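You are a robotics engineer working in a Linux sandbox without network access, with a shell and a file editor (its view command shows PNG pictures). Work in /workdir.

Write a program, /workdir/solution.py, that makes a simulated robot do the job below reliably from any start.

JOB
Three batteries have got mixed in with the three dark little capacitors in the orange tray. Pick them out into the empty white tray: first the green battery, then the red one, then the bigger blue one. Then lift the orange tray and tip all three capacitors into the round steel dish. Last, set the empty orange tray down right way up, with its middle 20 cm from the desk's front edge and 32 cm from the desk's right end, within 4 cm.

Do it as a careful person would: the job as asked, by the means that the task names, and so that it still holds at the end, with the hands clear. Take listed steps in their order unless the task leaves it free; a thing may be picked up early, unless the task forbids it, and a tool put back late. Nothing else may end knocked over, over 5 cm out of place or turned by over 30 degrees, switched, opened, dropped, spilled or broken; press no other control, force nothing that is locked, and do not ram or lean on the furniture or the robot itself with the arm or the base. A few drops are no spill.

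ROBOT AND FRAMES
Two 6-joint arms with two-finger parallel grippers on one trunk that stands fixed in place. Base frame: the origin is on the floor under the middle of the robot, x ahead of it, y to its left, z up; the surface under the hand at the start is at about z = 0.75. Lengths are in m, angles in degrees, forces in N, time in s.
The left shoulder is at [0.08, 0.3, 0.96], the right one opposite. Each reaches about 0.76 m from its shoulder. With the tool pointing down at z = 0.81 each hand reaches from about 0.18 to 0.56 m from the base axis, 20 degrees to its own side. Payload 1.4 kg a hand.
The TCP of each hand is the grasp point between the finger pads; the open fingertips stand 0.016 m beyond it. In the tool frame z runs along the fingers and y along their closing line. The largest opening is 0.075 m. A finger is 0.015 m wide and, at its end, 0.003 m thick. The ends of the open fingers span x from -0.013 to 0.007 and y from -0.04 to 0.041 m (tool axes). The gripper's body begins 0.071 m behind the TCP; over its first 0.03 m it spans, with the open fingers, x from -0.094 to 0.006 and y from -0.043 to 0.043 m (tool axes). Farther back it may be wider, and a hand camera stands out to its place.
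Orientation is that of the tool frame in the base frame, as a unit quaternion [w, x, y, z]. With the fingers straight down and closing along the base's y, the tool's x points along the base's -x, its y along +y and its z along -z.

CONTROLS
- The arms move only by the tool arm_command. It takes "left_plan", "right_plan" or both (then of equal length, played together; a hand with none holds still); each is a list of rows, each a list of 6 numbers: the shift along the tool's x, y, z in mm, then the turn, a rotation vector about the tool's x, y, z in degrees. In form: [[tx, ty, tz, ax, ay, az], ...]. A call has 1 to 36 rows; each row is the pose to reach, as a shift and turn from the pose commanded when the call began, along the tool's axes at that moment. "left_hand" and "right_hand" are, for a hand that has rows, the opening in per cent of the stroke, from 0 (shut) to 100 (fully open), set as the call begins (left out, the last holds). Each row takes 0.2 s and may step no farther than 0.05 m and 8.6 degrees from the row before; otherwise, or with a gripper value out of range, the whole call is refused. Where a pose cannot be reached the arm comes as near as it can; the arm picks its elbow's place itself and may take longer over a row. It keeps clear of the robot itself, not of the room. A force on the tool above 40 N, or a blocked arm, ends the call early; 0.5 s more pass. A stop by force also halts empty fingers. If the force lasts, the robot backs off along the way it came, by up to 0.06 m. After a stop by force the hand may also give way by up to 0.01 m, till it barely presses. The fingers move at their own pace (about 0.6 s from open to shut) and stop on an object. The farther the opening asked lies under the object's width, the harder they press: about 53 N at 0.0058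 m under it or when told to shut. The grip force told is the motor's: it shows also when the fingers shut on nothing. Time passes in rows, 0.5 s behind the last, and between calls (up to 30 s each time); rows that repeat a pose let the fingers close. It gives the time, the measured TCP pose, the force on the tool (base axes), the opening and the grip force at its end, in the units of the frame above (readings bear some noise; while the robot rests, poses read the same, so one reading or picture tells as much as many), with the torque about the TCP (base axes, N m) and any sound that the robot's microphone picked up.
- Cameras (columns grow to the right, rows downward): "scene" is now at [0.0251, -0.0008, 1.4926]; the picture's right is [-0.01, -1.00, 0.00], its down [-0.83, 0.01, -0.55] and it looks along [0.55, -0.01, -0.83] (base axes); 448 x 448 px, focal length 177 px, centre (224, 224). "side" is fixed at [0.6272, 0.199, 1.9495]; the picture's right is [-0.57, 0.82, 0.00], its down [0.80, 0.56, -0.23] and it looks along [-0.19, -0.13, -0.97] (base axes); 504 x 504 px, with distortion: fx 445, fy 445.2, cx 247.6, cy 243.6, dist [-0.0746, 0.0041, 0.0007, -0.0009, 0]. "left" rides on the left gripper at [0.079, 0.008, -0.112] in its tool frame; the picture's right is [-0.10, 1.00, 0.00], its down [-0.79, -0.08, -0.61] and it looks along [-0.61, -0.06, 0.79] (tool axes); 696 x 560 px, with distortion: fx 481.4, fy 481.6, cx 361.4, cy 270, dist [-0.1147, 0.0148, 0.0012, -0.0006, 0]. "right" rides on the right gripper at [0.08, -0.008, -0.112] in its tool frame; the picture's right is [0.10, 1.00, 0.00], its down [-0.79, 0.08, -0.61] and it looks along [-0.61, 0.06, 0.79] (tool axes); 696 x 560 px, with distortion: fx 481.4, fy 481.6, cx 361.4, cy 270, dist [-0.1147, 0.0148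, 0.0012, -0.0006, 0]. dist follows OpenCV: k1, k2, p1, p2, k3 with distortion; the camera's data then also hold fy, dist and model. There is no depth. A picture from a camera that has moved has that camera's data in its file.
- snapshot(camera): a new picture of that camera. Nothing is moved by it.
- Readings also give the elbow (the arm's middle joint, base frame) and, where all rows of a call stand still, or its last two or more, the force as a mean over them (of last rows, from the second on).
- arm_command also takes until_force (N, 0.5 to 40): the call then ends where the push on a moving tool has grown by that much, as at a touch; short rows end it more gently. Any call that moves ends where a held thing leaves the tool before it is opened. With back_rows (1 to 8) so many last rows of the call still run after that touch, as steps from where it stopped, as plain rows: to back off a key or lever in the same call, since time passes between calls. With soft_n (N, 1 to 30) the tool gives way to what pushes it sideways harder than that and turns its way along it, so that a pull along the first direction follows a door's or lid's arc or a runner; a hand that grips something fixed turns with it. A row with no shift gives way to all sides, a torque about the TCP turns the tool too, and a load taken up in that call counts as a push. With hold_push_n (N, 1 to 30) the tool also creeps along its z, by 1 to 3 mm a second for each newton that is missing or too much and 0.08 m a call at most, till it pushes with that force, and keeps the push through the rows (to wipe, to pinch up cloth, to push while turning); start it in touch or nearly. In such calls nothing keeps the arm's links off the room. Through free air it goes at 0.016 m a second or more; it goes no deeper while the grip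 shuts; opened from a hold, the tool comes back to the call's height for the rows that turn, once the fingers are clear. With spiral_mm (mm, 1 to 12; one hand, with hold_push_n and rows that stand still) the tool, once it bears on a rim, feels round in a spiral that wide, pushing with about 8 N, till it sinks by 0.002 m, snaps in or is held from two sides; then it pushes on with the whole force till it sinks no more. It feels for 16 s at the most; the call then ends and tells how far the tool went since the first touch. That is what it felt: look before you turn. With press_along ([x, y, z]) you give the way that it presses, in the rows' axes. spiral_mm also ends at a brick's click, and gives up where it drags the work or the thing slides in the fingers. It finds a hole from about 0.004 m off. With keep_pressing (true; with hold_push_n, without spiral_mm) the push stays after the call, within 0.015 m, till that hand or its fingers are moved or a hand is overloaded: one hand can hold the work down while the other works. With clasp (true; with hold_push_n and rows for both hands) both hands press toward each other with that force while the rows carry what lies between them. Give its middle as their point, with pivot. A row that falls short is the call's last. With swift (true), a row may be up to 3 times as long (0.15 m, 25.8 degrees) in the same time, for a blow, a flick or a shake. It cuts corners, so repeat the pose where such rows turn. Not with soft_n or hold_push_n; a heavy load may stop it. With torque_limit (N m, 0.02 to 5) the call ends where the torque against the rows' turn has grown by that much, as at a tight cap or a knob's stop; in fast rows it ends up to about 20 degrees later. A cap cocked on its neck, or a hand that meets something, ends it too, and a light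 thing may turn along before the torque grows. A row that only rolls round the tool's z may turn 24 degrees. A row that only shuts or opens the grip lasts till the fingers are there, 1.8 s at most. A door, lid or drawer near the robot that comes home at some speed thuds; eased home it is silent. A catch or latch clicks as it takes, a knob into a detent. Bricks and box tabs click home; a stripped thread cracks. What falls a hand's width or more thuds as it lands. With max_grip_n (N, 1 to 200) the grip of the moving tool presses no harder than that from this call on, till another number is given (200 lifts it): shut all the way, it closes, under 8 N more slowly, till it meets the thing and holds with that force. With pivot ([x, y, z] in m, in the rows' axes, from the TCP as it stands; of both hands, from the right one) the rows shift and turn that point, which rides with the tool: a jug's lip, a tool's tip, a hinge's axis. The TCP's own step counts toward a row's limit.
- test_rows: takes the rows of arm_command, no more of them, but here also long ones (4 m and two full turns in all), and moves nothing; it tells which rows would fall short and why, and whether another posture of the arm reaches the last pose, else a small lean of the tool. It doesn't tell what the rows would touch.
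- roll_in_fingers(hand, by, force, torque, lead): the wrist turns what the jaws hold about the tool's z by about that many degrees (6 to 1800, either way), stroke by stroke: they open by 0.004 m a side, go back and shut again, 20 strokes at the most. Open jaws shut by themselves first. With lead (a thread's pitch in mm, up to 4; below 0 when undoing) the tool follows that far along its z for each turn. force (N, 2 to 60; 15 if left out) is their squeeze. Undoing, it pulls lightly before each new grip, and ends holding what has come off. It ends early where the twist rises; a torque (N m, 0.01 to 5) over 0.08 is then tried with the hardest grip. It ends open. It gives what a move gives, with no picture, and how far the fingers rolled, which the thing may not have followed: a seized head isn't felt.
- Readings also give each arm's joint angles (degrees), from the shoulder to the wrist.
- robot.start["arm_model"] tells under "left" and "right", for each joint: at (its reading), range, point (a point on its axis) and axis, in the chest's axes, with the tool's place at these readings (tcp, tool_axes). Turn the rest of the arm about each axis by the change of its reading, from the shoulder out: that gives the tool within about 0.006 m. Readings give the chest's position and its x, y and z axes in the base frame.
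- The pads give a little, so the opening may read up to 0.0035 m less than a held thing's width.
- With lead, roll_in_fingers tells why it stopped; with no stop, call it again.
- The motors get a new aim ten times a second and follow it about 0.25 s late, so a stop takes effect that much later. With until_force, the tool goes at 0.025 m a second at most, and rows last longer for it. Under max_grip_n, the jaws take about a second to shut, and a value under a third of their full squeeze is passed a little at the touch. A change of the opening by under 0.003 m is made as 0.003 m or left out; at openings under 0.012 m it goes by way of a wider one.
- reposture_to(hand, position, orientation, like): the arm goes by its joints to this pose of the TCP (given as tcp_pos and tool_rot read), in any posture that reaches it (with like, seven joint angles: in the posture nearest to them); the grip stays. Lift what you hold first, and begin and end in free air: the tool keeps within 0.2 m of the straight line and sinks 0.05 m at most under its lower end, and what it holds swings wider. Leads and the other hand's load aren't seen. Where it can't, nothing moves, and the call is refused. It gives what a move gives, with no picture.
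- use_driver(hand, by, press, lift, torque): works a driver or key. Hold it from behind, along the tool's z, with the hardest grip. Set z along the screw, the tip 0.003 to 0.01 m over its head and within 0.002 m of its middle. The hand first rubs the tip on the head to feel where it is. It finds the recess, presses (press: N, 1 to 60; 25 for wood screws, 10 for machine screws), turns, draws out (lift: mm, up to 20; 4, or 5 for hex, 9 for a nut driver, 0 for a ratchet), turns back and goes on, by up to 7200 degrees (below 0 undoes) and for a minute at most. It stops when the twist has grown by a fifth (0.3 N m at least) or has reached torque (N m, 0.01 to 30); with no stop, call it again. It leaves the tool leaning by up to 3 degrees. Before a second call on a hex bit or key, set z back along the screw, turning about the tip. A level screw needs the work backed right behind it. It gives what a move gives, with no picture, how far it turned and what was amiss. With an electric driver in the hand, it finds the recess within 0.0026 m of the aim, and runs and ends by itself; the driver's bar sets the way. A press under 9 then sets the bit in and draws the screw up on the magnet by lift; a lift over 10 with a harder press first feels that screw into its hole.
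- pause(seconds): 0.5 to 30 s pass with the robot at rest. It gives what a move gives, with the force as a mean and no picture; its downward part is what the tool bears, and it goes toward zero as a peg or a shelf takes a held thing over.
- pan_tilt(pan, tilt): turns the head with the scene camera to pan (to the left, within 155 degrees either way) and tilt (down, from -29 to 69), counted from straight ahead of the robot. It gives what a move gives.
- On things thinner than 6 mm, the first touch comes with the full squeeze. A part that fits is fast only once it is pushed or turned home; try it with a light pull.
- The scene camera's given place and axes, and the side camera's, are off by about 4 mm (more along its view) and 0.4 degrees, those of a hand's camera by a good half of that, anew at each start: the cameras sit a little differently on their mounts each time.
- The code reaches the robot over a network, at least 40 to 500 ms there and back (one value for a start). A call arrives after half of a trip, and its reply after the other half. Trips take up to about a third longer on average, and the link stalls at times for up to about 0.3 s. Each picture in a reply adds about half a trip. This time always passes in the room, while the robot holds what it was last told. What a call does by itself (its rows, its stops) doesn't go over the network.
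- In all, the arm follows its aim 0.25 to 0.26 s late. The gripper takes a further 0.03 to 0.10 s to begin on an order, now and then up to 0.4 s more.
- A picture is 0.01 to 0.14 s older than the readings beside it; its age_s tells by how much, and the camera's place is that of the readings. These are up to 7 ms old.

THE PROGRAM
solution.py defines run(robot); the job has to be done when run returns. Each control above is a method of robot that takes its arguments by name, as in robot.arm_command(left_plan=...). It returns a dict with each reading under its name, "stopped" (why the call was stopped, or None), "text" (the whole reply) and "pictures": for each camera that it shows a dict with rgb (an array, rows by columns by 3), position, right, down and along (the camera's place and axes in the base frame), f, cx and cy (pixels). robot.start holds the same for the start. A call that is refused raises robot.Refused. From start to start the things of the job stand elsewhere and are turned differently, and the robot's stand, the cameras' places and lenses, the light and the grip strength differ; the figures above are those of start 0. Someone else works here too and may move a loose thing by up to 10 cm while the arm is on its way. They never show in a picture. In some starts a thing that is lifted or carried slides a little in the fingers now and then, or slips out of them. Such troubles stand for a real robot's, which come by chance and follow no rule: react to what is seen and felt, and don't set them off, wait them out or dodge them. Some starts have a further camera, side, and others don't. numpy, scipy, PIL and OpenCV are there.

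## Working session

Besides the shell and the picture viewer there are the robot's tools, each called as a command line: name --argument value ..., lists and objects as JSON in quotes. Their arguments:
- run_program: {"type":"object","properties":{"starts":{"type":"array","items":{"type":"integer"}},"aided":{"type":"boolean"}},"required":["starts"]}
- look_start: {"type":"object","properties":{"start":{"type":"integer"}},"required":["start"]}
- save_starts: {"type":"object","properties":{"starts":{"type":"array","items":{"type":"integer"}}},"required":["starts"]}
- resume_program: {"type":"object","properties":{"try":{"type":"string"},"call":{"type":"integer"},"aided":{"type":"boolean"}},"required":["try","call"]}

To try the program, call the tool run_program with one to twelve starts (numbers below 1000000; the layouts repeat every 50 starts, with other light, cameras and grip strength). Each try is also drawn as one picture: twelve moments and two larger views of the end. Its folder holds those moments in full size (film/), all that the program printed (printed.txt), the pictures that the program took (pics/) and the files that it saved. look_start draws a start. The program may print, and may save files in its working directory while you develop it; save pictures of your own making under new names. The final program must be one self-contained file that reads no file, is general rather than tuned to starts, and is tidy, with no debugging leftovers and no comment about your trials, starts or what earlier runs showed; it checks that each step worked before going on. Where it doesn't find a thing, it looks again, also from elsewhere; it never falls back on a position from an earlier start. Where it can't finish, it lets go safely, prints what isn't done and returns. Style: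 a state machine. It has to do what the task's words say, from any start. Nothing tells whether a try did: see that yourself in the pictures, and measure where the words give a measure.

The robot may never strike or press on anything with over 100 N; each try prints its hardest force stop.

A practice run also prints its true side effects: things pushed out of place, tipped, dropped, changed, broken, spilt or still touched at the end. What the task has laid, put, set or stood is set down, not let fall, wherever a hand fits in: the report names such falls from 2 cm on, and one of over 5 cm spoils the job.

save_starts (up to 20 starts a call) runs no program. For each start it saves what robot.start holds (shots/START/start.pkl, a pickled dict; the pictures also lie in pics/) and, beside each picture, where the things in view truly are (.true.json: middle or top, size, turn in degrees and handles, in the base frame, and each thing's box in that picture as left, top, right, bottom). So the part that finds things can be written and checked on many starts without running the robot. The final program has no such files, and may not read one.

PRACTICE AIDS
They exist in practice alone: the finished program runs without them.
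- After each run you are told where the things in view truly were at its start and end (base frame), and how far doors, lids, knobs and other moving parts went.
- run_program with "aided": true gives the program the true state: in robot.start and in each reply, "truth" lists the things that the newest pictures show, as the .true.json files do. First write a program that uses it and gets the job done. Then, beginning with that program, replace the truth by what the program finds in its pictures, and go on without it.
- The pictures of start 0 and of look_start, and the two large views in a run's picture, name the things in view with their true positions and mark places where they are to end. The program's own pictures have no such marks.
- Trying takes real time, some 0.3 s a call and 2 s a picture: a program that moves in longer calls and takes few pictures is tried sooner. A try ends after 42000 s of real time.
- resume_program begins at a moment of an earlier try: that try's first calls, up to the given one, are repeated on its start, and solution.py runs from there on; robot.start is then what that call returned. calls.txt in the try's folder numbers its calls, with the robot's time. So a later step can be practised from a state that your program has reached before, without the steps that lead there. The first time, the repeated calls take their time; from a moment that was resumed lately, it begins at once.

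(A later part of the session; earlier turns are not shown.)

```bash
cd /workdir; sed -n 900,1290p solution.py
```

```text
# ---------------------------------------------------------------- planning with a small part

FINGER_REACH, FINGER_THICKNESS = 0.015, 0.004  # of the piece of a finger that is low enough to meet things
RELEASE = 0.012  # the fingers open by this much to let go


def plan_pinch(part, frame, obstacles):
    """Where the fingers have most room beside a lying part: the point between them, their opening, what is spare."""
    local = apply(inv(frame), obstacles)
    choices = []
    for along in np.array((0, 0.15, -0.15, 0.3, -0.3)) * part.length:
        beside = local[abs(local[:, 0] - along) < FINGER_REACH, 1]
        gaps = np.array([np.min(side * beside[side * beside > 0], initial=1.0) for side in (1, -1)]) - part.diameter / 2
        spare = np.clip((gaps - FINGER_THICKNESS) / 2, -0.002, 0.008)
        choices.append((spare.min() - 0.15 * abs(along), along, *spare))
    _, along, left, right = max(choices)
    return (along, (left - right) / 2, 0), part.diameter + left + right, min(left, right)


def over_tray(frame, lean):
    return grip_pose(frame[:3, 3] + (0, 0, 0.045), 0, lean)


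def pinch_choices(linkage, room, part, frame, point):
    """Tool poses that pinch a lying part at a point, their costs, and how comfortable each lean is over its tray."""
    skews = (0, 20, -20, 40, -40) if part is CAPACITOR else (0,)  # a capacitor is short enough to be taken askew
    skews, yaws, leans = np.array(list(itertools.product(skews, (0, 180), range(0, 51, 5)))).T
    tools = np.array([frame @ grip_pose(point, yaw, lean) for yaw, lean in zip(yaws + skews, leans)])
    over_home = ease(linkage, room, np.array([over_tray(room.places[part.home], lean) for lean in leans]))
    return tools, (abs(leans - 20) + abs(skews)) / 60 + 0.6 * np.clip(1 - over_home, 0, 3), over_home


def slot_choices(room, part, hold, obstacles):
    """Tool poses that lay the held part in its tray, and their costs: free room counts most, then a tidy row."""
    fingers = rectangle(FINGER_REACH, (part.diameter + RELEASE) / 2 + FINGER_THICKNESS) + (hold[0, 3], 0, 0)
    footprint = np.vstack([part.outline, fingers])
    choices = np.array(list(itertools.product(np.arange(-3, 4) * 0.01, np.arange(-4, 5) * 0.011, range(-90, 91, 15))))
    middle = room.places[part.home][:3, 3] + (0, 0, TRAY_FLOOR)
    slots = np.array([pose(middle + (x, y, 0), turn((0, 0, yaw))) for x, y, yaw in choices])
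    free = cKDTree(obstacles[:, :2]).query(balls_at(slots, footprint)[..., :2])[0].min(-1)
    in_row = (-0.01, {GREEN: 0.033, BLUE: -0.033}.get(part, 0.0))
    costs = norm(choices[:, :2] - in_row, axis=1) * 8 + abs(choices[:, 2]) / 150 - np.minimum(free, 0.008) * 250
    return slots @ hold, costs


# ---------------------------------------------------------------- planning with the tray

TRAY_BALLS = np.array([(x, y, z, 0.0) for z in (0, ORANGE.height)
                       for x in np.linspace(-1, 1, 5) * ORANGE.half_x for y in np.linspace(-1, 1, 7) * ORANGE.half_y
                       if abs(x) == ORANGE.half_x or abs(y) == ORANGE.half_y])
POUR_ANGLES = np.array((46, 58, 70, 80, 90, 100, 108, 115, 120, 125))
LIP_HEIGHTS = np.array((34, 26, 19, 14, 11, 11, 11, 13, 15, 17)) / 1000  # over the dish's rim
SPARE_ANGLES = 2  # so many of the last ones need not be reached
POUR_YAWS = np.arange(0, 360, 7.5)


def wall_grips(leans, offsets):
    """Poses in the tray's frame in which the fingers pinch one of its walls, clear of the corners."""
    grips = []
    for lean, offset, yaw, side in itertools.product(leans, offsets, (0, 90, 180, 270), (1, -1)):
        along, across = (ORANGE.half_x, ORANGE.half_y)[::1 if yaw % 180 == 0 else -1]
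        if offset + 0.018 + 0.016 * np.tan(np.radians(32 - lean)) < along and -offset + 0.028 < along:
            point = heading(yaw) * offset + heading(yaw + 90) * side * (across - TRAY_WALL / 2)
            grips.append(grip_pose((*point[:2], TRAY_FLOOR), yaw, lean))
    return np.array(grips)


def tray_load(hold):
    """Balls in the tool frame that cover the held tray."""
    return np.c_[apply(inv(hold), TRAY_BALLS[:, :3]), TRAY_BALLS[:, 3]]


def ease_to_take(linkage, room, tools):
    """How comfortable it is to be at tool poses with open fingers, and to go straight up from them."""
    fingers = 0.8 + room_for(room, tools, TIP_BALLS, desk=False) / 0.012
    return np.min([ease(linkage, room, tools), fingers, linkage.margin(shifted(tools, z=0.05)) / 12], axis=0)


@dataclass
class Lip:
    """A place on the tray's rim, x outward, to tip things over; its merit, and which of the angles comes first."""
    frame: np.ndarray
    merit: float
    first: int

    def tipped_trays(self, dish):
        """Tray poses by angle and yaw that hold the lip level over the middle of the dish."""
        trays = np.array([pose((-0.008, 0, DISH.height + height), turn((0, angle, 0))) @ inv(self.frame)
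                          for angle, height in zip(POUR_ANGLES, LIP_HEIGHTS)])
        return np.array([on_desk(*dish[:2, 3], yaw) for yaw in POUR_YAWS])[None] @ trays[self.first:, None]


def pouring_lips(contents):
    """The lips for contents given in the tray's frame. Over a long wall they roll out side by side and low, but
    they must lie close enough together for the dish. At a short wall they pile up and so fall farther."""
    low, high = np.percentile(contents[:, 1], (2, 98)) if len(contents) else (0.0, 0.0)
    long_walls = [Lip(pose((side * ORANGE.half_x, (low + high) / 2, ORANGE.height), turn((0, 0, yaw))), 1.0, 0)
                  for side, yaw in ((1, 0), (-1, 180))]
    short_walls = [Lip(pose((0, side * ORANGE.half_y, ORANGE.height), turn((0, 0, 90 * side))), 0.5, 2)
                   for side in (1, -1)]
    return long_walls + short_walls if high - low < 0.12 else short_walls


def easiest_tipping(linkage, room, hold, trays):
    """The easiest way through the tipped trays: the comfort and the tray's pose at each angle."""
    tools = trays @ hold
    comfort = np.minimum(ease(linkage, room, tools), room_for(room, trays, TRAY_BALLS, ignore=(DISH,)) / 0.015)
    cost = np.exp(-3 * np.clip(comfort, -3, 1.5))
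    cost[-SPARE_ANGLES:] = np.minimum(cost[-SPARE_ANGLES:], 0.8) / 4
    joints = linkage.joints(tools)
    swerve = abs(wrap(POUR_YAWS[:, None] - POUR_YAWS))
    links = [cost[row][:, None] + (abs(joints[row][:, None] - joints[row - 1]).max(-1) / 50) ** 4
             + swerve * 0.003 + 1e6 * (swerve > 16) for row in range(1, len(cost))]
    columns = cheapest_chain(cost[0], links)[1]
    rows = np.arange(len(cost))
    return comfort[rows, columns], trays[rows, columns]


def plan_pour(lips, linkage, room, hold):
    """How well the tray, held so, can be tipped into the dish over one of the lips, and the tool's poses for it."""
    best = (-1.0, [])
    for lip in lips:
        trays = lip.tipped_trays(room.places[DISH])
        if best[0] >= 0.8 * lip.merit or linkage.margin(trays[:-SPARE_ANGLES] @ hold).max(1).min() < 2:
            continue
        comfort, trays = easiest_tipping(linkage, room, hold, trays)
        least = comfort[:-SPARE_ANGLES].min()
        worth = min(least, 0.8) * lip.merit
        if least > 0.15 and worth > best[0]:
            best = (worth, list(trays[:np.cumprod(comfort > 0.15).sum()] @ hold))
    return best


def spot_comfort(room, spots):
    """How well the tray can stand at level poses."""
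    rims = balls_at(spots, TRAY_BALLS[:len(TRAY_BALLS) // 2])
    from_edge = apply(inv(room.desk), rims)[..., 0].min(-1)
    return np.minimum(room.clearance(rims, desk=False).min(-1), from_edge) / 0.02


def plan_put_away(linkage, room, hold):
    """How well the tray, held so, can be put at its goal, and its pose there."""
    nudges = [(0, 0)] + [heading(yaw)[:2] * reach for reach in (0.008, 0.015, 0.022) for yaw in range(0, 360, 45)]
    choices = np.array([(*nudge, yaw) for nudge in nudges for yaw in range(0, 360, 15)])
    spots = np.array([room.goal @ pose((x, y, 0), turn((0, 0, yaw))) for x, y, yaw in choices])
    comfort = np.minimum(ease_to_take(linkage, room, spots @ hold), spot_comfort(room, spots))
    worth = np.minimum(comfort, 1) - norm(choices[:, :2], axis=1) * 20 - abs(wrap(choices[:, 2], 180)) / 300
    worth[comfort < 0.2] = -1
    return worth.max(), spots[worth.argmax()]


def free_spots(linkage, room, hold):
    """Level poses at which the tray, held so, can be set down, and the comfort of each."""
    spots = np.array([room.desk @ pose((depth, along, 0)) for depth in np.arange(0.07, 0.27, 0.02)
                      for along in np.arange(0.2, 1.0, 0.02)])
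    spots = spots[room.clearance(spots[:, :3, 3], desk=False) > ORANGE.half_x + 0.01]
    turns = np.array([pose(rotation=turn((0, 0, yaw))) for yaw in range(0, 360, 15)])
    spots = (spots[:, None] @ turns).reshape(-1, 4, 4)
    spots = spots[linkage.margin(spots @ hold) > 3]
    comfort = np.minimum(ease_to_take(linkage, room, spots @ hold), spot_comfort(room, spots))
    return spots[comfort > 0.2], comfort[comfort > 0.2]


def plan_fetch(filler, spilt, linkage, room, hold):
    """How well the tray, held so, can be put within the filler's reach and clear of spilt parts, and where."""
    spots, comfort = free_spots(linkage, room.sparing(spilt), hold)
    if not len(spots):
        return -1.0, None
    worth = np.minimum(comfort, ease(filler, room, np.array([over_tray(spot, 30) for spot in spots])))
    return worth.max(), spots[worth.argmax()]


@dataclass
class Purpose:
    """What the tray is taken for: the grips to choose from, what judges them, and the worth that is good enough."""
    grips: np.ndarray
    plan: object
    enough: float

    def best_grip(self, linkage, room, contents):
        """The worth of the first good grip on the standing tray, or else of the best, and that grip."""
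        tools, around = room.places[ORANGE] @ self.grips, room.without(ORANGE)
        comforts = ease_to_take(linkage, around, tools)
        tips = tools[:, :3, 3] + 0.012 * tools[:, :3, 2]
        awkward = tips[:, 2] > DESK_Z + 0.04  # at the raised end of a leaning tray
        if len(contents):
            awkward |= cKDTree(contents[:, :2]).query(tips[:, :2])[0] < 0.02
        comforts[awkward] = np.minimum(comforts[awkward], 0.2)
        best = (-1.0, None)
        for grip, comfort in zip(self.grips, comforts):
            if comfort > max(best[0], 0.15):
                worth = min(comfort, self.plan(linkage, around, grip)[0])
                if worth > best[0]:
                    best = (worth, grip)
                if worth > self.enough:
                    break
        return best

    def stopover(self, giver, takers, room, hold):
        """Where an arm can set the tray down so that it can be taken again for this purpose."""
        spots, comfort = free_spots(giver, room, hold)
        if not len(spots):
            raise Trouble("there is no room to set the tray down")
        onward = np.full(len(spots), -1.0)
        for taker, grip in itertools.product(takers, self.grips):
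            tools = spots @ grip
            near = taker.margin(tools) > 3
            if near.any():
                worth = np.minimum(ease_to_take(taker, room, tools[near]), 2 * self.plan(taker, room, grip)[0] + 0.3)
                onward[near] = np.maximum(onward[near], worth)
        worth = np.minimum(np.minimum(comfort, onward), 1.8) + 0.05 * np.minimum(comfort, 2)
        return spots[(worth - 0.2 * norm(spots[:, :2, 3] - room.goal[:2, 3], axis=1)).argmax()]


POURING_GRIPS = wall_grips((40, 45, 35, -30, -20), (0.0, -0.025, 0.015))
PUTTING_AWAY = Purpose(wall_grips((20, 35, 0, -20), (0.0, -0.025, 0.025)), plan_put_away, 0.95)
SHIFTING = Purpose(PUTTING_AWAY.grips, lambda *_: (1.0, None), 0.95)


# ---------------------------------------------------------------- driving an arm

class Arm:
    """Moves one arm. aim is the pose last commanded; the soft joints leave the tool a little off it."""
    STROKE, SHUT, MOST_ROWS = 0.075, 0.0006, 36

    def __init__(self, robot, side):
        self.robot, self.side, self.reply = robot, side, robot.start
        self.linkage = Linkage(robot.start, side)
        self.aim = self.tool
        self.errors = np.zeros(3)  # the hand's tilt and height errors in the last good sighting
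        self.tone = find_wood_tone(robot.start["pictures"][side])
        self.contrast, self.mount = 0.15, np.zeros(3)
        self.calibrate(robot.start["pictures"][side])
        outward = 1 if side == "left" else -1
        self.rest = hand_pose((0.22, 0.46 * outward, 0.94), 40 * outward, 0)

    @property
    def tool(self):
        w, x, y, z = self.reply[self.side + "_tool_rot"]
        return pose(self.reply[self.side + "_tcp_pos"], Rotation.from_quat((x, y, z, w)).as_matrix())

    @property
    def opening(self):
        return self.reply[self.side + "_grip_width"]

    @property
    def lag(self):
        """How far the tool is above its aim."""
        return self.tool[2, 3] - self.aim[2, 3]

    @property
    def drift(self):
        return drift_about(self.tool[:3, 3], *self.errors)

    def calibrate(self, picture):
        """Keeps the camera's mounting error from the picture that shows the open fingertips best."""
        if self.opening > 0.07:
            contrast, mount = find_mount(View(picture, self.tone, self.tool, self.opening), self.opening)
            if contrast > self.contrast:
                self.contrast, self.mount = contrast, mount

    def look(self):
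        picture = self.robot.snapshot(camera=self.side)["pictures"][self.side]
        self.calibrate(picture)
        return View(picture, self.tone, self.tool, self.opening, self.mount)

    def command(self, poses, opening=None):
        """One call, with a pose to each row."""
        steps = [inv(self.aim) @ tool for tool in poses]
        order = {self.side + "_plan": [np.r_[1000 * step[:3, 3], turn_vector(step)].tolist() for step in steps]}
        if opening is not None:
            order[self.side + "_hand"] = float(np.clip(100 * opening / self.STROKE, 0, 100))
        stay_apart = opening is None and self.opening > self.SHUT
        self.reply = self.robot.arm_command(**order)
        self.aim = poses[-1]
        if self.reply["stopped"] or "out of reach" in self.reply["text"]:
            self.aim = self.tool  # the next rows count from where the tool has got to
        if self.reply["stopped"]:
            kind = Trouble if "left the tool" in self.reply["stopped"] else Bump
            raise kind(f"the {self.side} arm was {self.reply['stopped']}")
        if stay_apart and self.opening < self.SHUT:
            raise Trouble(f"the {self.side} hand has lost what it held")

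    def follow(self, poses, opening=None):
        """Goes through poses, and back the way it came if something holds it back."""
        for first in range(0, len(poses), self.MOST_ROWS):
            start, part = self.aim, poses[first:first + self.MOST_ROWS]
            self.command(part, opening)
            if norm((self.tool - self.aim)[:2, 3]) > 0.03 or not same_pose(self.aim, self.tool, 0.05, 15):
                self.command([*part[-2::-1], start])
                raise Bump(f"the {self.side} arm was held back")

    def move(self, *targets, step=0.03, sweep=6.5, opening=None):
        """Goes straight from target to target and comes to rest."""
        self.follow(paced([self.aim, *targets], step, sweep) + [targets[-1]], opening)

    def set_fingers(self, opening):
        self.follow([self.aim] * 4, opening)

    def rise(self, height):
        self.move(self.linkage.raised(self.aim, height), step=0.015)

    def corrected(self, target, height):
        """The aim, at a height over a target, that puts the tool over it if the arm goes on trailing as it does."""
        aside = (target + self.aim - self.tool)[:2, 3]
        return pose((*aside, target[2, 3] + height), self.aim[:3, :3] @ self.tool[:3, :3].T @ target[:3, :3])

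    def touch_down(self, target, tolerance=0.004, opening=None):
        """Comes straight down on a level pose, bears on it lightly and eases off. Tells how far above it is."""
        target = self.drift @ target
        self.move(shifted(target, z=max(self.aim[2, 3] - target[2, 3], 0.02)), shifted(target, z=0.015),
                  step=0.008, opening=opening)
        for _ in range(6):
            if norm((self.tool - target)[:2, 3]) < tolerance:
                break
            self.move(self.corrected(target, 0.015))
        trailing = np.clip(self.lag, 0.005, 0.009)
        aim = self.corrected(target, -trailing)
        for depth in (0.005, 0.010, 0.015):
            self.move(shifted(aim, z=-depth), step=0.006)
            if self.lag > trailing + 0.003:
                break
        height = self.tool[2, 3] - target[2, 3]
        self.follow([shifted(self.aim, z=self.lag + 0.002)] * 2)
        return height

    def come_free(self):
        """Lifts the fingertips just off what they stand on, so that they do not drag it as they shut."""
        height = self.tool[2, 3] + 0.001
        while self.tool[2, 3] < height and self.lag > -0.02:
            self.follow([shifted(self.aim, z=0.002)] * 2)

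    def travel(self, room, target, load=TIP_BALLS, wanted=0.045, **options):
        """Goes to a level pose clear of everything; load is balls that cover what is at the fingers."""
        rise, balls = self.errors[2], np.vstack([HAND_BALLS, load])
        route = plan_route(self.linkage, room, shifted(self.aim, z=-rise), target, balls, wanted)
        if route is None:
            raise Trouble(f"the {self.side} arm finds no clear way")
        try:
            self.move(*shifted(route, z=rise), **options)
        except Bump:
            room.to_tower -= 0.015
            raise

    def park(self, room):
        if room is None:
            self.move(self.rest)
        elif not same_pose(self.aim, self.rest, 0.03, 5):
            self.travel(room, self.rest, step=0.04)

    def easiest(self, room, tools, costs):
        """The most comfortable of some tool poses, each less its cost and the turn that it takes to get there."""
        tools = np.array(tools)
        comfort = ease(self.linkage, room, tools)
        if comfort.max() < 0.1:
            raise Trouble(f"the {self.side} arm cannot get there")
        turns = np.degrees(Rotation.from_matrix(self.aim[:3, :3].T @ tools[:, :3, :3]).magnitude())
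        return tools[np.where(comfort < 0.1, -np.inf, np.minimum(comfort, 1) - costs - turns / 500).argmax()]

    def look_at(self, room, place, yaw=None, lean=15, distance=1.0, opening=STROKE):
        """Takes a picture with a place of the desk just beyond the fingers."""
        yaw = bearing(place - self.linkage.foot) / 2 if yaw is None else yaw
        choices = np.array(list(itertools.product(np.arange(-90, 91, 15), range(-30, 41, 10))))
        tools = [hand_pose(place, yaw + swerve, slope) @ pose(np.array((0.035 - slope / 3000, 0, -0.13)) * distance)
                 for swerve, slope in choices]
        costs = abs(choices[:, 0]) / 200 + abs(choices[:, 1] - lean) / 60
        self.travel(room, self.easiest(room, tools, costs), opening=opening)
        return self.look()


# ---------------------------------------------------------------- the job

class Job:
    """The state machine. Each state does one step, checks it and returns the next state, or raises Trouble."""
    HEAD_POSES = ((-20, 60), (20, 60), (0, 48), (0, 57))
    MOST_POURS, MOST_SEARCHES = 4, 14

    def __init__(self, robot):
        self.robot = robot
        self.left, self.right = Arm(robot, "left"), Arm(robot, "right")
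        self.arm = self.left
        self.tone = find_wood_tone(robot.start["pictures"]["scene"])
        self.room = None
        self.specks = []                   # small things that the head camera saw on the desk
        self.lying = {}                    # where each part was last seen
        self.contents = np.empty((0, 3))   # points on what was last seen in the orange tray
        self.lips = pouring_lips([])       # where that can be tipped out
        self.waiting = set(BATTERIES)      # the parts that are not known to be in their tray
        self.part = None                   # the one of them whose turn it is
```

```bash
cd /workdir; sed -n 1290,1710p solution.py
```

```text
        self.part = None                   # the one of them whose turn it is
        self.load = None                   # what the hand holds,
        self.hold = None                   # the tool's pose in the frame of that,
        self.taken_at = None               # and the tool's pose when it was taken
        self.pours = self.searches = 0
        self.carried = []                  # the area that the tray's contents covered, each time that it was lifted
        self.tipped = 0                    # how much of that has been tipped out
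        self.just_poured = self.emptied = self.leftovers = self.put_away = False
        self.to_search = False             # whether the tray may have spilt or uncovered something on the desk
        self.may_lean = False              # whether the orange tray may rest on something, as after a fall

    # ------------------------------------------------------------ looking

    def head_view(self):
        return View(self.robot.snapshot(camera="scene")["pictures"]["scene"], self.tone)

    def sight(self, view, vessel):
        """Notes where a hand's picture shows a vessel. Tells whether it shows that surely."""
        arm, places = self.arm, self.room.places
        sighting = find_vessel(view, vessel, places[vessel], arm.errors)
        if vessel is ORANGE and self.may_lean:
            sighting = find_leaning_tray(view, places[ORANGE], arm.errors) or sighting
        if sighting is None:
            return False
        half_turn = abs(wrap(yaw_of(sighting.level) - yaw_of(places[vessel]))) > 90
        places[vessel] = sighting.level @ pose(rotation=turn((0, 0, 180 * half_turn)))
        if sighting.doubt > 0.005:
            return False
        if sighting.score > 0.85:
            arm.errors = sighting.errors
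        if vessel is ORANGE and self.load is None:
            self.contents = tray_contents(view, sighting)
        return True

    def inspect(self, vessel, yaw=None, lean=15):
        """Looks at a vessel with the hand's camera, again from elsewhere till it is seen well."""
        for distance, slope in ((1.0, lean), (1.5, lean), (1.0, lean), (1.3, 15 - lean)):
            view = self.arm.look_at(self.room, self.room.places[vessel][:3, 3], yaw, slope, distance,
                                    None if self.load else Arm.STROKE)
            if self.sight(view, vessel):
                return view
        self.may_lean |= vessel is ORANGE
        raise Trouble(f"the {vessel.name} is not found")

    def note_parts(self, view):
        """Notes where a hand's picture shows parts, and which of them are in their tray. Gives those it shows."""
        seen = []
        for part in {*BATTERIES, self.part} - {self.load}:
            frame = find_part(view, part, self.arm.drift, self.room, astray=part is self.part)
            if frame is not None:
                seen.append(part)
                self.lying[part] = frame
                at_home = self.room.holder_of(frame[:3, 3]) is part.home
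                self.waiting = self.waiting - {part} if at_home else self.waiting | {part}
        return seen

    def views_of(self, places, **options):
        """Hand pictures of those places of the desk that the hand can get near."""
        for place in places:
            try:
                yield self.arm.look_at(self.room, place, **options)
            except Trouble as trouble:
                print("A place on the desk is passed over:", trouble)

    def views_for_battery(self):
        """Pictures of all the places where the battery may lie, the likeliest first."""
        yield self.inspect(ORANGE)
        if self.part in self.lying and self.room.holder_of(self.lying[self.part][:3, 3]) is None:
            yield from self.views_of([self.lying[self.part][:3, 3]])
        yield from self.views_of(self.specks)
        yield self.inspect(WHITE)
        for yaw in (-70, 50):
            yield from self.views_of([frame[:3, 3] for frame in self.room.places.values()],
                                     yaw=yaw, lean=-10, distance=1.4)

    def views_from_either_side(self, places):
        for place in places:
            self.use(self.arm_near(place))
            yield from self.views_of([place])

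    def views_for_capacitor(self):
        """Pictures of where one was last seen, of the desk round the dish, and of the specks that are on it now."""
        if CAPACITOR in self.lying:
            yield from self.views_from_either_side([self.lying.pop(CAPACITOR)[:3, 3]])
        if self.just_poured:
            for view in self.views_of([self.room.places[DISH][:3, 3]], lean=-20, distance=1.3):
                self.sight(view, DISH)
                yield view
            self.just_poured = False
        self.survey()
        yield from self.views_from_either_side(self.specks)

    def obstacles(self):
        """Points that the fingers and the part whose turn it is have to keep off."""
        contents = self.contents
        if self.load is None:
            along, across, _ = abs(apply(inv(self.lying[self.part]), contents)).T
            contents = contents[(along > self.part.length / 2 + 0.01) | (across > self.part.diameter / 2 + 0.004)]
        others = [apply(frame, part.outline) for part, frame in self.lying.items() if part is not self.part]
        return np.vstack([self.room.walls(), contents, *others])

    # ------------------------------------------------------------ moving

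    def arm_near(self, place):
        return self.left if place[1] > -0.05 else self.right

    def use(self, arm):
        if arm is not self.arm:
            self.arm.park(self.room)
        self.arm = arm

    def hover(self, plan, look, height, **options):
        """Goes over a planned tool pose, looks and plans again until the pose stays as it is. Gives that pose."""
        target = plan()
        for _ in range(4):
            self.arm.travel(self.room, shifted(target, z=height), **options)
            seen = look(self.arm.look())
            before, target = target, plan()
            if seen and same_pose(before, target, 0.016, 20):
                return target
        raise Trouble("the place for the hand does not stay put")

    def let_go(self, target):
        """Sets the load down with the tool at a pose below it, opens and rises."""
        self.arm.touch_down(target)
        self.load = None
        self.arm.set_fingers(self.arm.opening + RELEASE)
        self.arm.rise(0.05)

    def holds(self, thing):
        return Arm.SHUT < self.arm.opening < 0.005 if thing is ORANGE else thing.fits(self.arm.opening)

    def check_held_tray(self):
        """Measures how the tray sits in the fingers now."""
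        hold = find_held_tray(self.arm.look(), self.hold)
        if hold is None:
            raise Trouble("the orange tray is not seen in the hand")
        self.hold = hold

    @property
    def to_pour(self):
        return not (self.emptied or self.may_lean or self.part is CAPACITOR)

    @property
    def purpose(self):
        if self.part is CAPACITOR:
            spilt = [self.lying[CAPACITOR][:3, 3], *self.specks]
            return Purpose(SHIFTING.grips, partial(plan_fetch, self.arm_near(spilt[0]).linkage, spilt), 0.7)
        if self.to_pour:
            return Purpose(POURING_GRIPS, partial(plan_pour, self.lips), 0.7)
        return PUTTING_AWAY if self.emptied else SHIFTING

    # ------------------------------------------------------------ states

    def survey(self):
        """With the arms out of the way, the head finds the desk, the trays and the dish."""
        for arm in (self.left, self.right):
            arm.park(self.room)
        for head_pose in (None, *self.HEAD_POSES):
            if head_pose:
                self.robot.pan_tilt(pan=head_pose[0], tilt=head_pose[1])
            view = self.head_view()
            if self.room is None and (desk := find_desk(view)) is not None:
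                self.room = Room(view, desk)
            if self.room and self.room.update(view):
                break
        if self.room is None or len(self.room.places) < 3:
            self.room = self.room if self.taken_at is not None else None
            raise Trouble("the desk, the trays and the dish are not all found")
        self.specks = self.room.specks(view)[:6]
        return self.choose_step

    def choose_step(self):
        self.part = next((part for part in BATTERIES if part in self.waiting), None)
        if self.part:
            return self.locate_battery
        if self.may_lean:
            return self.check_leaning
        if self.to_search and self.searches < self.MOST_SEARCHES:
            return self.search_desk
        return self.check_goal if self.put_away and self.emptied else self.take_tray

    def locate_battery(self):
        self.use(self.left)
        for view in self.views_for_battery():
            if self.part in self.note_parts(view):
                return self.pick_part if self.part in self.waiting else self.choose_step
        raise Trouble(f"the {self.part.name} is not found")

    def pick_part(self):
        arm, room, part = self.arm, self.room, self.part

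        def pinch():
            return plan_pinch(part, self.lying[part], self.obstacles())

        def plan():
            return arm.easiest(room, *pinch_choices(arm.linkage, room, part, self.lying[part], pinch()[0])[:2])

        def look(view):
            holder = room.holder_of(self.lying[part][:3, 3])
            for vessel in (holder,) if holder else (ORANGE, WHITE):
                self.sight(view, vessel)
            if part not in self.note_parts(view):
                raise Trouble(f"the {part.name} is no longer there")
            return True

        grip = self.hover(plan, look, 0.03, wanted=0.02, opening=0.04)
        _, opening, spare = pinch()
        opening += abs(self.lying[part][:3, 0] @ grip[:3, 1]) * part.length / 2
        height = arm.touch_down(grip, np.clip(spare / 2, 0.0008, 0.004), opening)
        if height < 0.005 and room.holder_of(grip[:3, 3]):
            arm.come_free()
        arm.set_fingers(0)
        if not self.holds(part):
            raise Trouble(f"the fingers missed the {part.name}")
        frame = self.lying.pop(part)
        frame = frame @ pose(rotation=turn((0, 0, 180 * (frame[:3, 1] @ grip[:3, 1] < 0))))
        self.load, self.hold, self.taken_at = part, inv(frame) @ grip, grip
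        self.hold[1, 3] = 0.0
        arm.rise(0.048)
        if part in BATTERIES and not shows_in_hand(arm.look(), part, self.hold):
            self.let_go(grip)
            raise Trouble(f"the {part.name} is not seen in the hand")
        return self.place_part

    def place_part(self):
        arm, room, part = self.arm, self.room, self.part

        def plan():
            return arm.easiest(room, *slot_choices(room, part, self.hold, self.obstacles()))

        def look(view):
            seen = self.sight(view, part.home)
            self.note_parts(view if seen else self.inspect(part.home))
            return seen

        self.let_go(self.hover(plan, look, 0.042, wanted=0.022))
        if part is CAPACITOR:
            self.waiting.remove(part)
            self.emptied = False
            self.sight(arm.look(), ORANGE)
        elif part not in self.note_parts(arm.look()):
            self.note_parts(self.inspect(WHITE))
        return self.choose_step

    def choose_grip(self, arms):
        """An arm and its grip for what is to be done with the tray; failing that, for shifting the tray."""
        for purpose in (self.purpose, SHIFTING):
            best = (0.0, None, None)
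            for arm in arms:
                worth, grip = purpose.best_grip(arm.linkage, self.room, self.contents)
                if worth > best[0]:
                    best = (worth, arm, grip)
                if worth > 0.5:
                    break
            if best[1]:
                return best[1:]
        raise Trouble("no hand can take the orange tray")

    def take_tray(self):
        room = self.room
        self.use(self.choose_grip((self.right, self.left) if self.emptied else (self.left, self.right))[0])
        arm, pouring = self.arm, self.to_pour
        if pouring:
            self.inspect(DISH)
        self.inspect(ORANGE)
        self.lips = pouring_lips(apply(inv(room.places[ORANGE]), self.contents))
        grip, place, area = self.choose_grip([arm])[1], room.places[ORANGE], area_of(self.contents)

        def look(view):
            seen = self.sight(view, ORANGE)
            if not seen:
                self.inspect(ORANGE)
            if not same_pose(place, room.places[ORANGE], 0.04 if self.may_lean else 0.015, 10):
                raise Trouble("the orange tray has been moved")
            return seen

        target = self.hover(lambda: room.places[ORANGE] @ grip, look, 0.035, opening=0.026)
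        if arm.touch_down(target) > 0.008:
            raise Trouble("the fingers do not get over the wall of the orange tray")
        arm.come_free()
        arm.set_fingers(TRAY_WALL + 0.0005)  # squares the tray up gently, so that its contents are not jolted
        arm.set_fingers(0)
        if not self.holds(ORANGE):
            raise Trouble("the fingers missed the wall of the orange tray")
        self.load, self.hold, self.taken_at = ORANGE, grip, target
        self.put_away = self.may_lean = False
        self.to_search = True
        self.carried.append(area)
        del room.places[ORANGE]
        arm.rise(0.05)
        self.check_held_tray()
        return self.pour if pouring else self.set_tray_down

    def pour(self):
        arm, room = self.arm, self.room
        view = self.head_view()
        room.note(view, DISH, room.places[DISH])
        bare = room.desk_in_dish(view)
        if bare > 0.2:
            raise Trouble("the steel dish is not where it was")
        worth, tools = plan_pour(self.lips, arm.linkage, room, self.hold)
        if not tools:
            return self.set_tray_down
        arm.travel(room, tools[0], tray_load(self.hold), step=0.015, sweep=4)
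        if room.desk_in_dish(self.head_view()) > bare + 0.05:
            arm.travel(room, arm.linkage.raised(self.taken_at, 0.1), tray_load(self.hold), step=0.015, sweep=4)
            return self.pour
        self.pours, self.just_poured = self.pours + 1, True
        arm.move(*tools[1:], step=0.01, sweep=2)
        arm.move(*[tools[-3], tools[-1]] * 2)
        arm.move(*[arm.linkage.raised(tool, 0.015) for tool in tools[::-1]])
        self.emptied, self.tipped = True, self.tipped + self.carried[-1]
        return self.set_tray_down

    def set_tray_down(self):
        """Sets the tray down where it is wanted next if the hand gets there, or else on the way."""
        arm, room, purpose = self.arm, self.room, self.purpose
        worth, spot = (-1.0, None) if self.to_pour else purpose.plan(arm.linkage, room, self.hold)
        at_goal = purpose is PUTTING_AWAY and worth > -0.5
        if worth <= -0.5:
            takers = (self.left.linkage, self.right.linkage)
            spot = purpose.stopover(arm.linkage, takers, room.sparing(self.specks), self.hold)
        arm.travel(room, shifted(spot @ self.hold, z=0.035), tray_load(self.hold), step=0.02, sweep=6)
        self.check_held_tray()
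        self.let_go(spot @ self.hold)
        room.places[ORANGE], self.put_away = spot, at_goal
        return self.check_tray

    def check_tray(self):
        """Looks down into the tray for capacitors."""
        self.inspect(ORANGE, bearing(self.arm.aim[:3, 1]) - 90, -20)
        self.leftovers = area_of(self.contents) > 15
        if self.leftovers and self.pours < self.MOST_POURS:
            self.emptied = False
        return self.choose_step

    def check_leaning(self):
        """Sees how the tray stands. If it leans on something, it is first moved to a free spot."""
        self.inspect(ORANGE)
        self.may_lean = not is_level(self.room.places[ORANGE])
        return self.take_tray if self.may_lean else self.choose_step

    def search_desk(self):
        """Looks for capacitors that have missed the dish; they go back into the tray, to be tipped again."""
        self.part, self.searches = CAPACITOR, self.searches + 1
        for view in self.views_for_capacitor():
            if CAPACITOR in self.note_parts(view):
                return self.reach_for_capacitor
        self.to_search = False
        return self.choose_step

    def reach_for_capacitor(self):
        """The arm on its side takes the spilt capacitor; if that arm cannot reach the tray, the tray is fetched."""
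        frame = self.lying[CAPACITOR]
        arm = self.arm_near(frame[:3, 3])
        tools, _, over_home = pinch_choices(arm.linkage, self.room, CAPACITOR, frame, (0, 0, 0))
        to_pick = ease(arm.linkage, self.room, tools)
        if np.minimum(to_pick, over_home).max() > 0.2:
            self.use(arm)
            return self.pick_part
        self.to_search = to_pick.max() > 0.2
        return self.take_tray if self.to_search else self.choose_step

    def check_goal(self):
        self.survey()
        miss = (self.room.from_head[ORANGE] - self.room.goal)[:2, 3]
        self.put_away = norm(miss) < 0.032
        return None if self.put_away else self.choose_step

    def recover(self):
        """Goes on with what is still in the hand, or else clears the hand and looks round afresh."""
        if self.load and self.holds(self.load):
            return self.set_tray_down if self.load is ORANGE else self.place_part
        self.may_lean |= self.load is ORANGE
        self.load = None
        self.arm.set_fingers(self.arm.opening + RELEASE)
        self.arm.rise(0.05)
        return self.survey

    def give_up(self):
        """Puts back what is in the hand and clears the hand away."""
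        if self.load and self.holds(self.load):
            load = tray_load(self.hold) if self.load is ORANGE else TIP_BALLS
            self.arm.travel(self.room, shifted(self.taken_at, z=0.035), load)
            self.let_go(self.taken_at)
        else:
            self.recover()
        self.arm.park(self.room)

    def not_done(self):
        steps = [f"putting the {part.name} in the {part.home.name}" for part in (*BATTERIES, CAPACITOR)
                 if part in self.waiting]
        all_tipped = self.emptied and not self.leftovers and self.tipped >= 0.7 * max(self.carried)
        steps += ["tipping all the capacitors into the dish"] * (not all_tipped)
        return steps + ["setting the orange tray down at its place"] * (not self.put_away)


MOST_STEPS, MOST_TROUBLES = 120, 12


def run(robot):
    job = Job(robot)
    failures = (Trouble, robot.Refused, ValueError, LookupError, cv2.error)
    state, troubles = job.survey, 0
    for _ in range(MOST_STEPS):
        try:
            state = state()
        except failures as trouble:
            print("Trouble:", trouble)
            state, troubles = job.recover, troubles + 1
        if state is None or troubles == MOST_TROUBLES:
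            break
    if state is not None:
        try:
            job.give_up()
        except failures as trouble:
            print("Trouble while giving up:", trouble)
    print("Not done: " + "; ".join(job.not_done()) if job.not_done() else "The job is done.")
```

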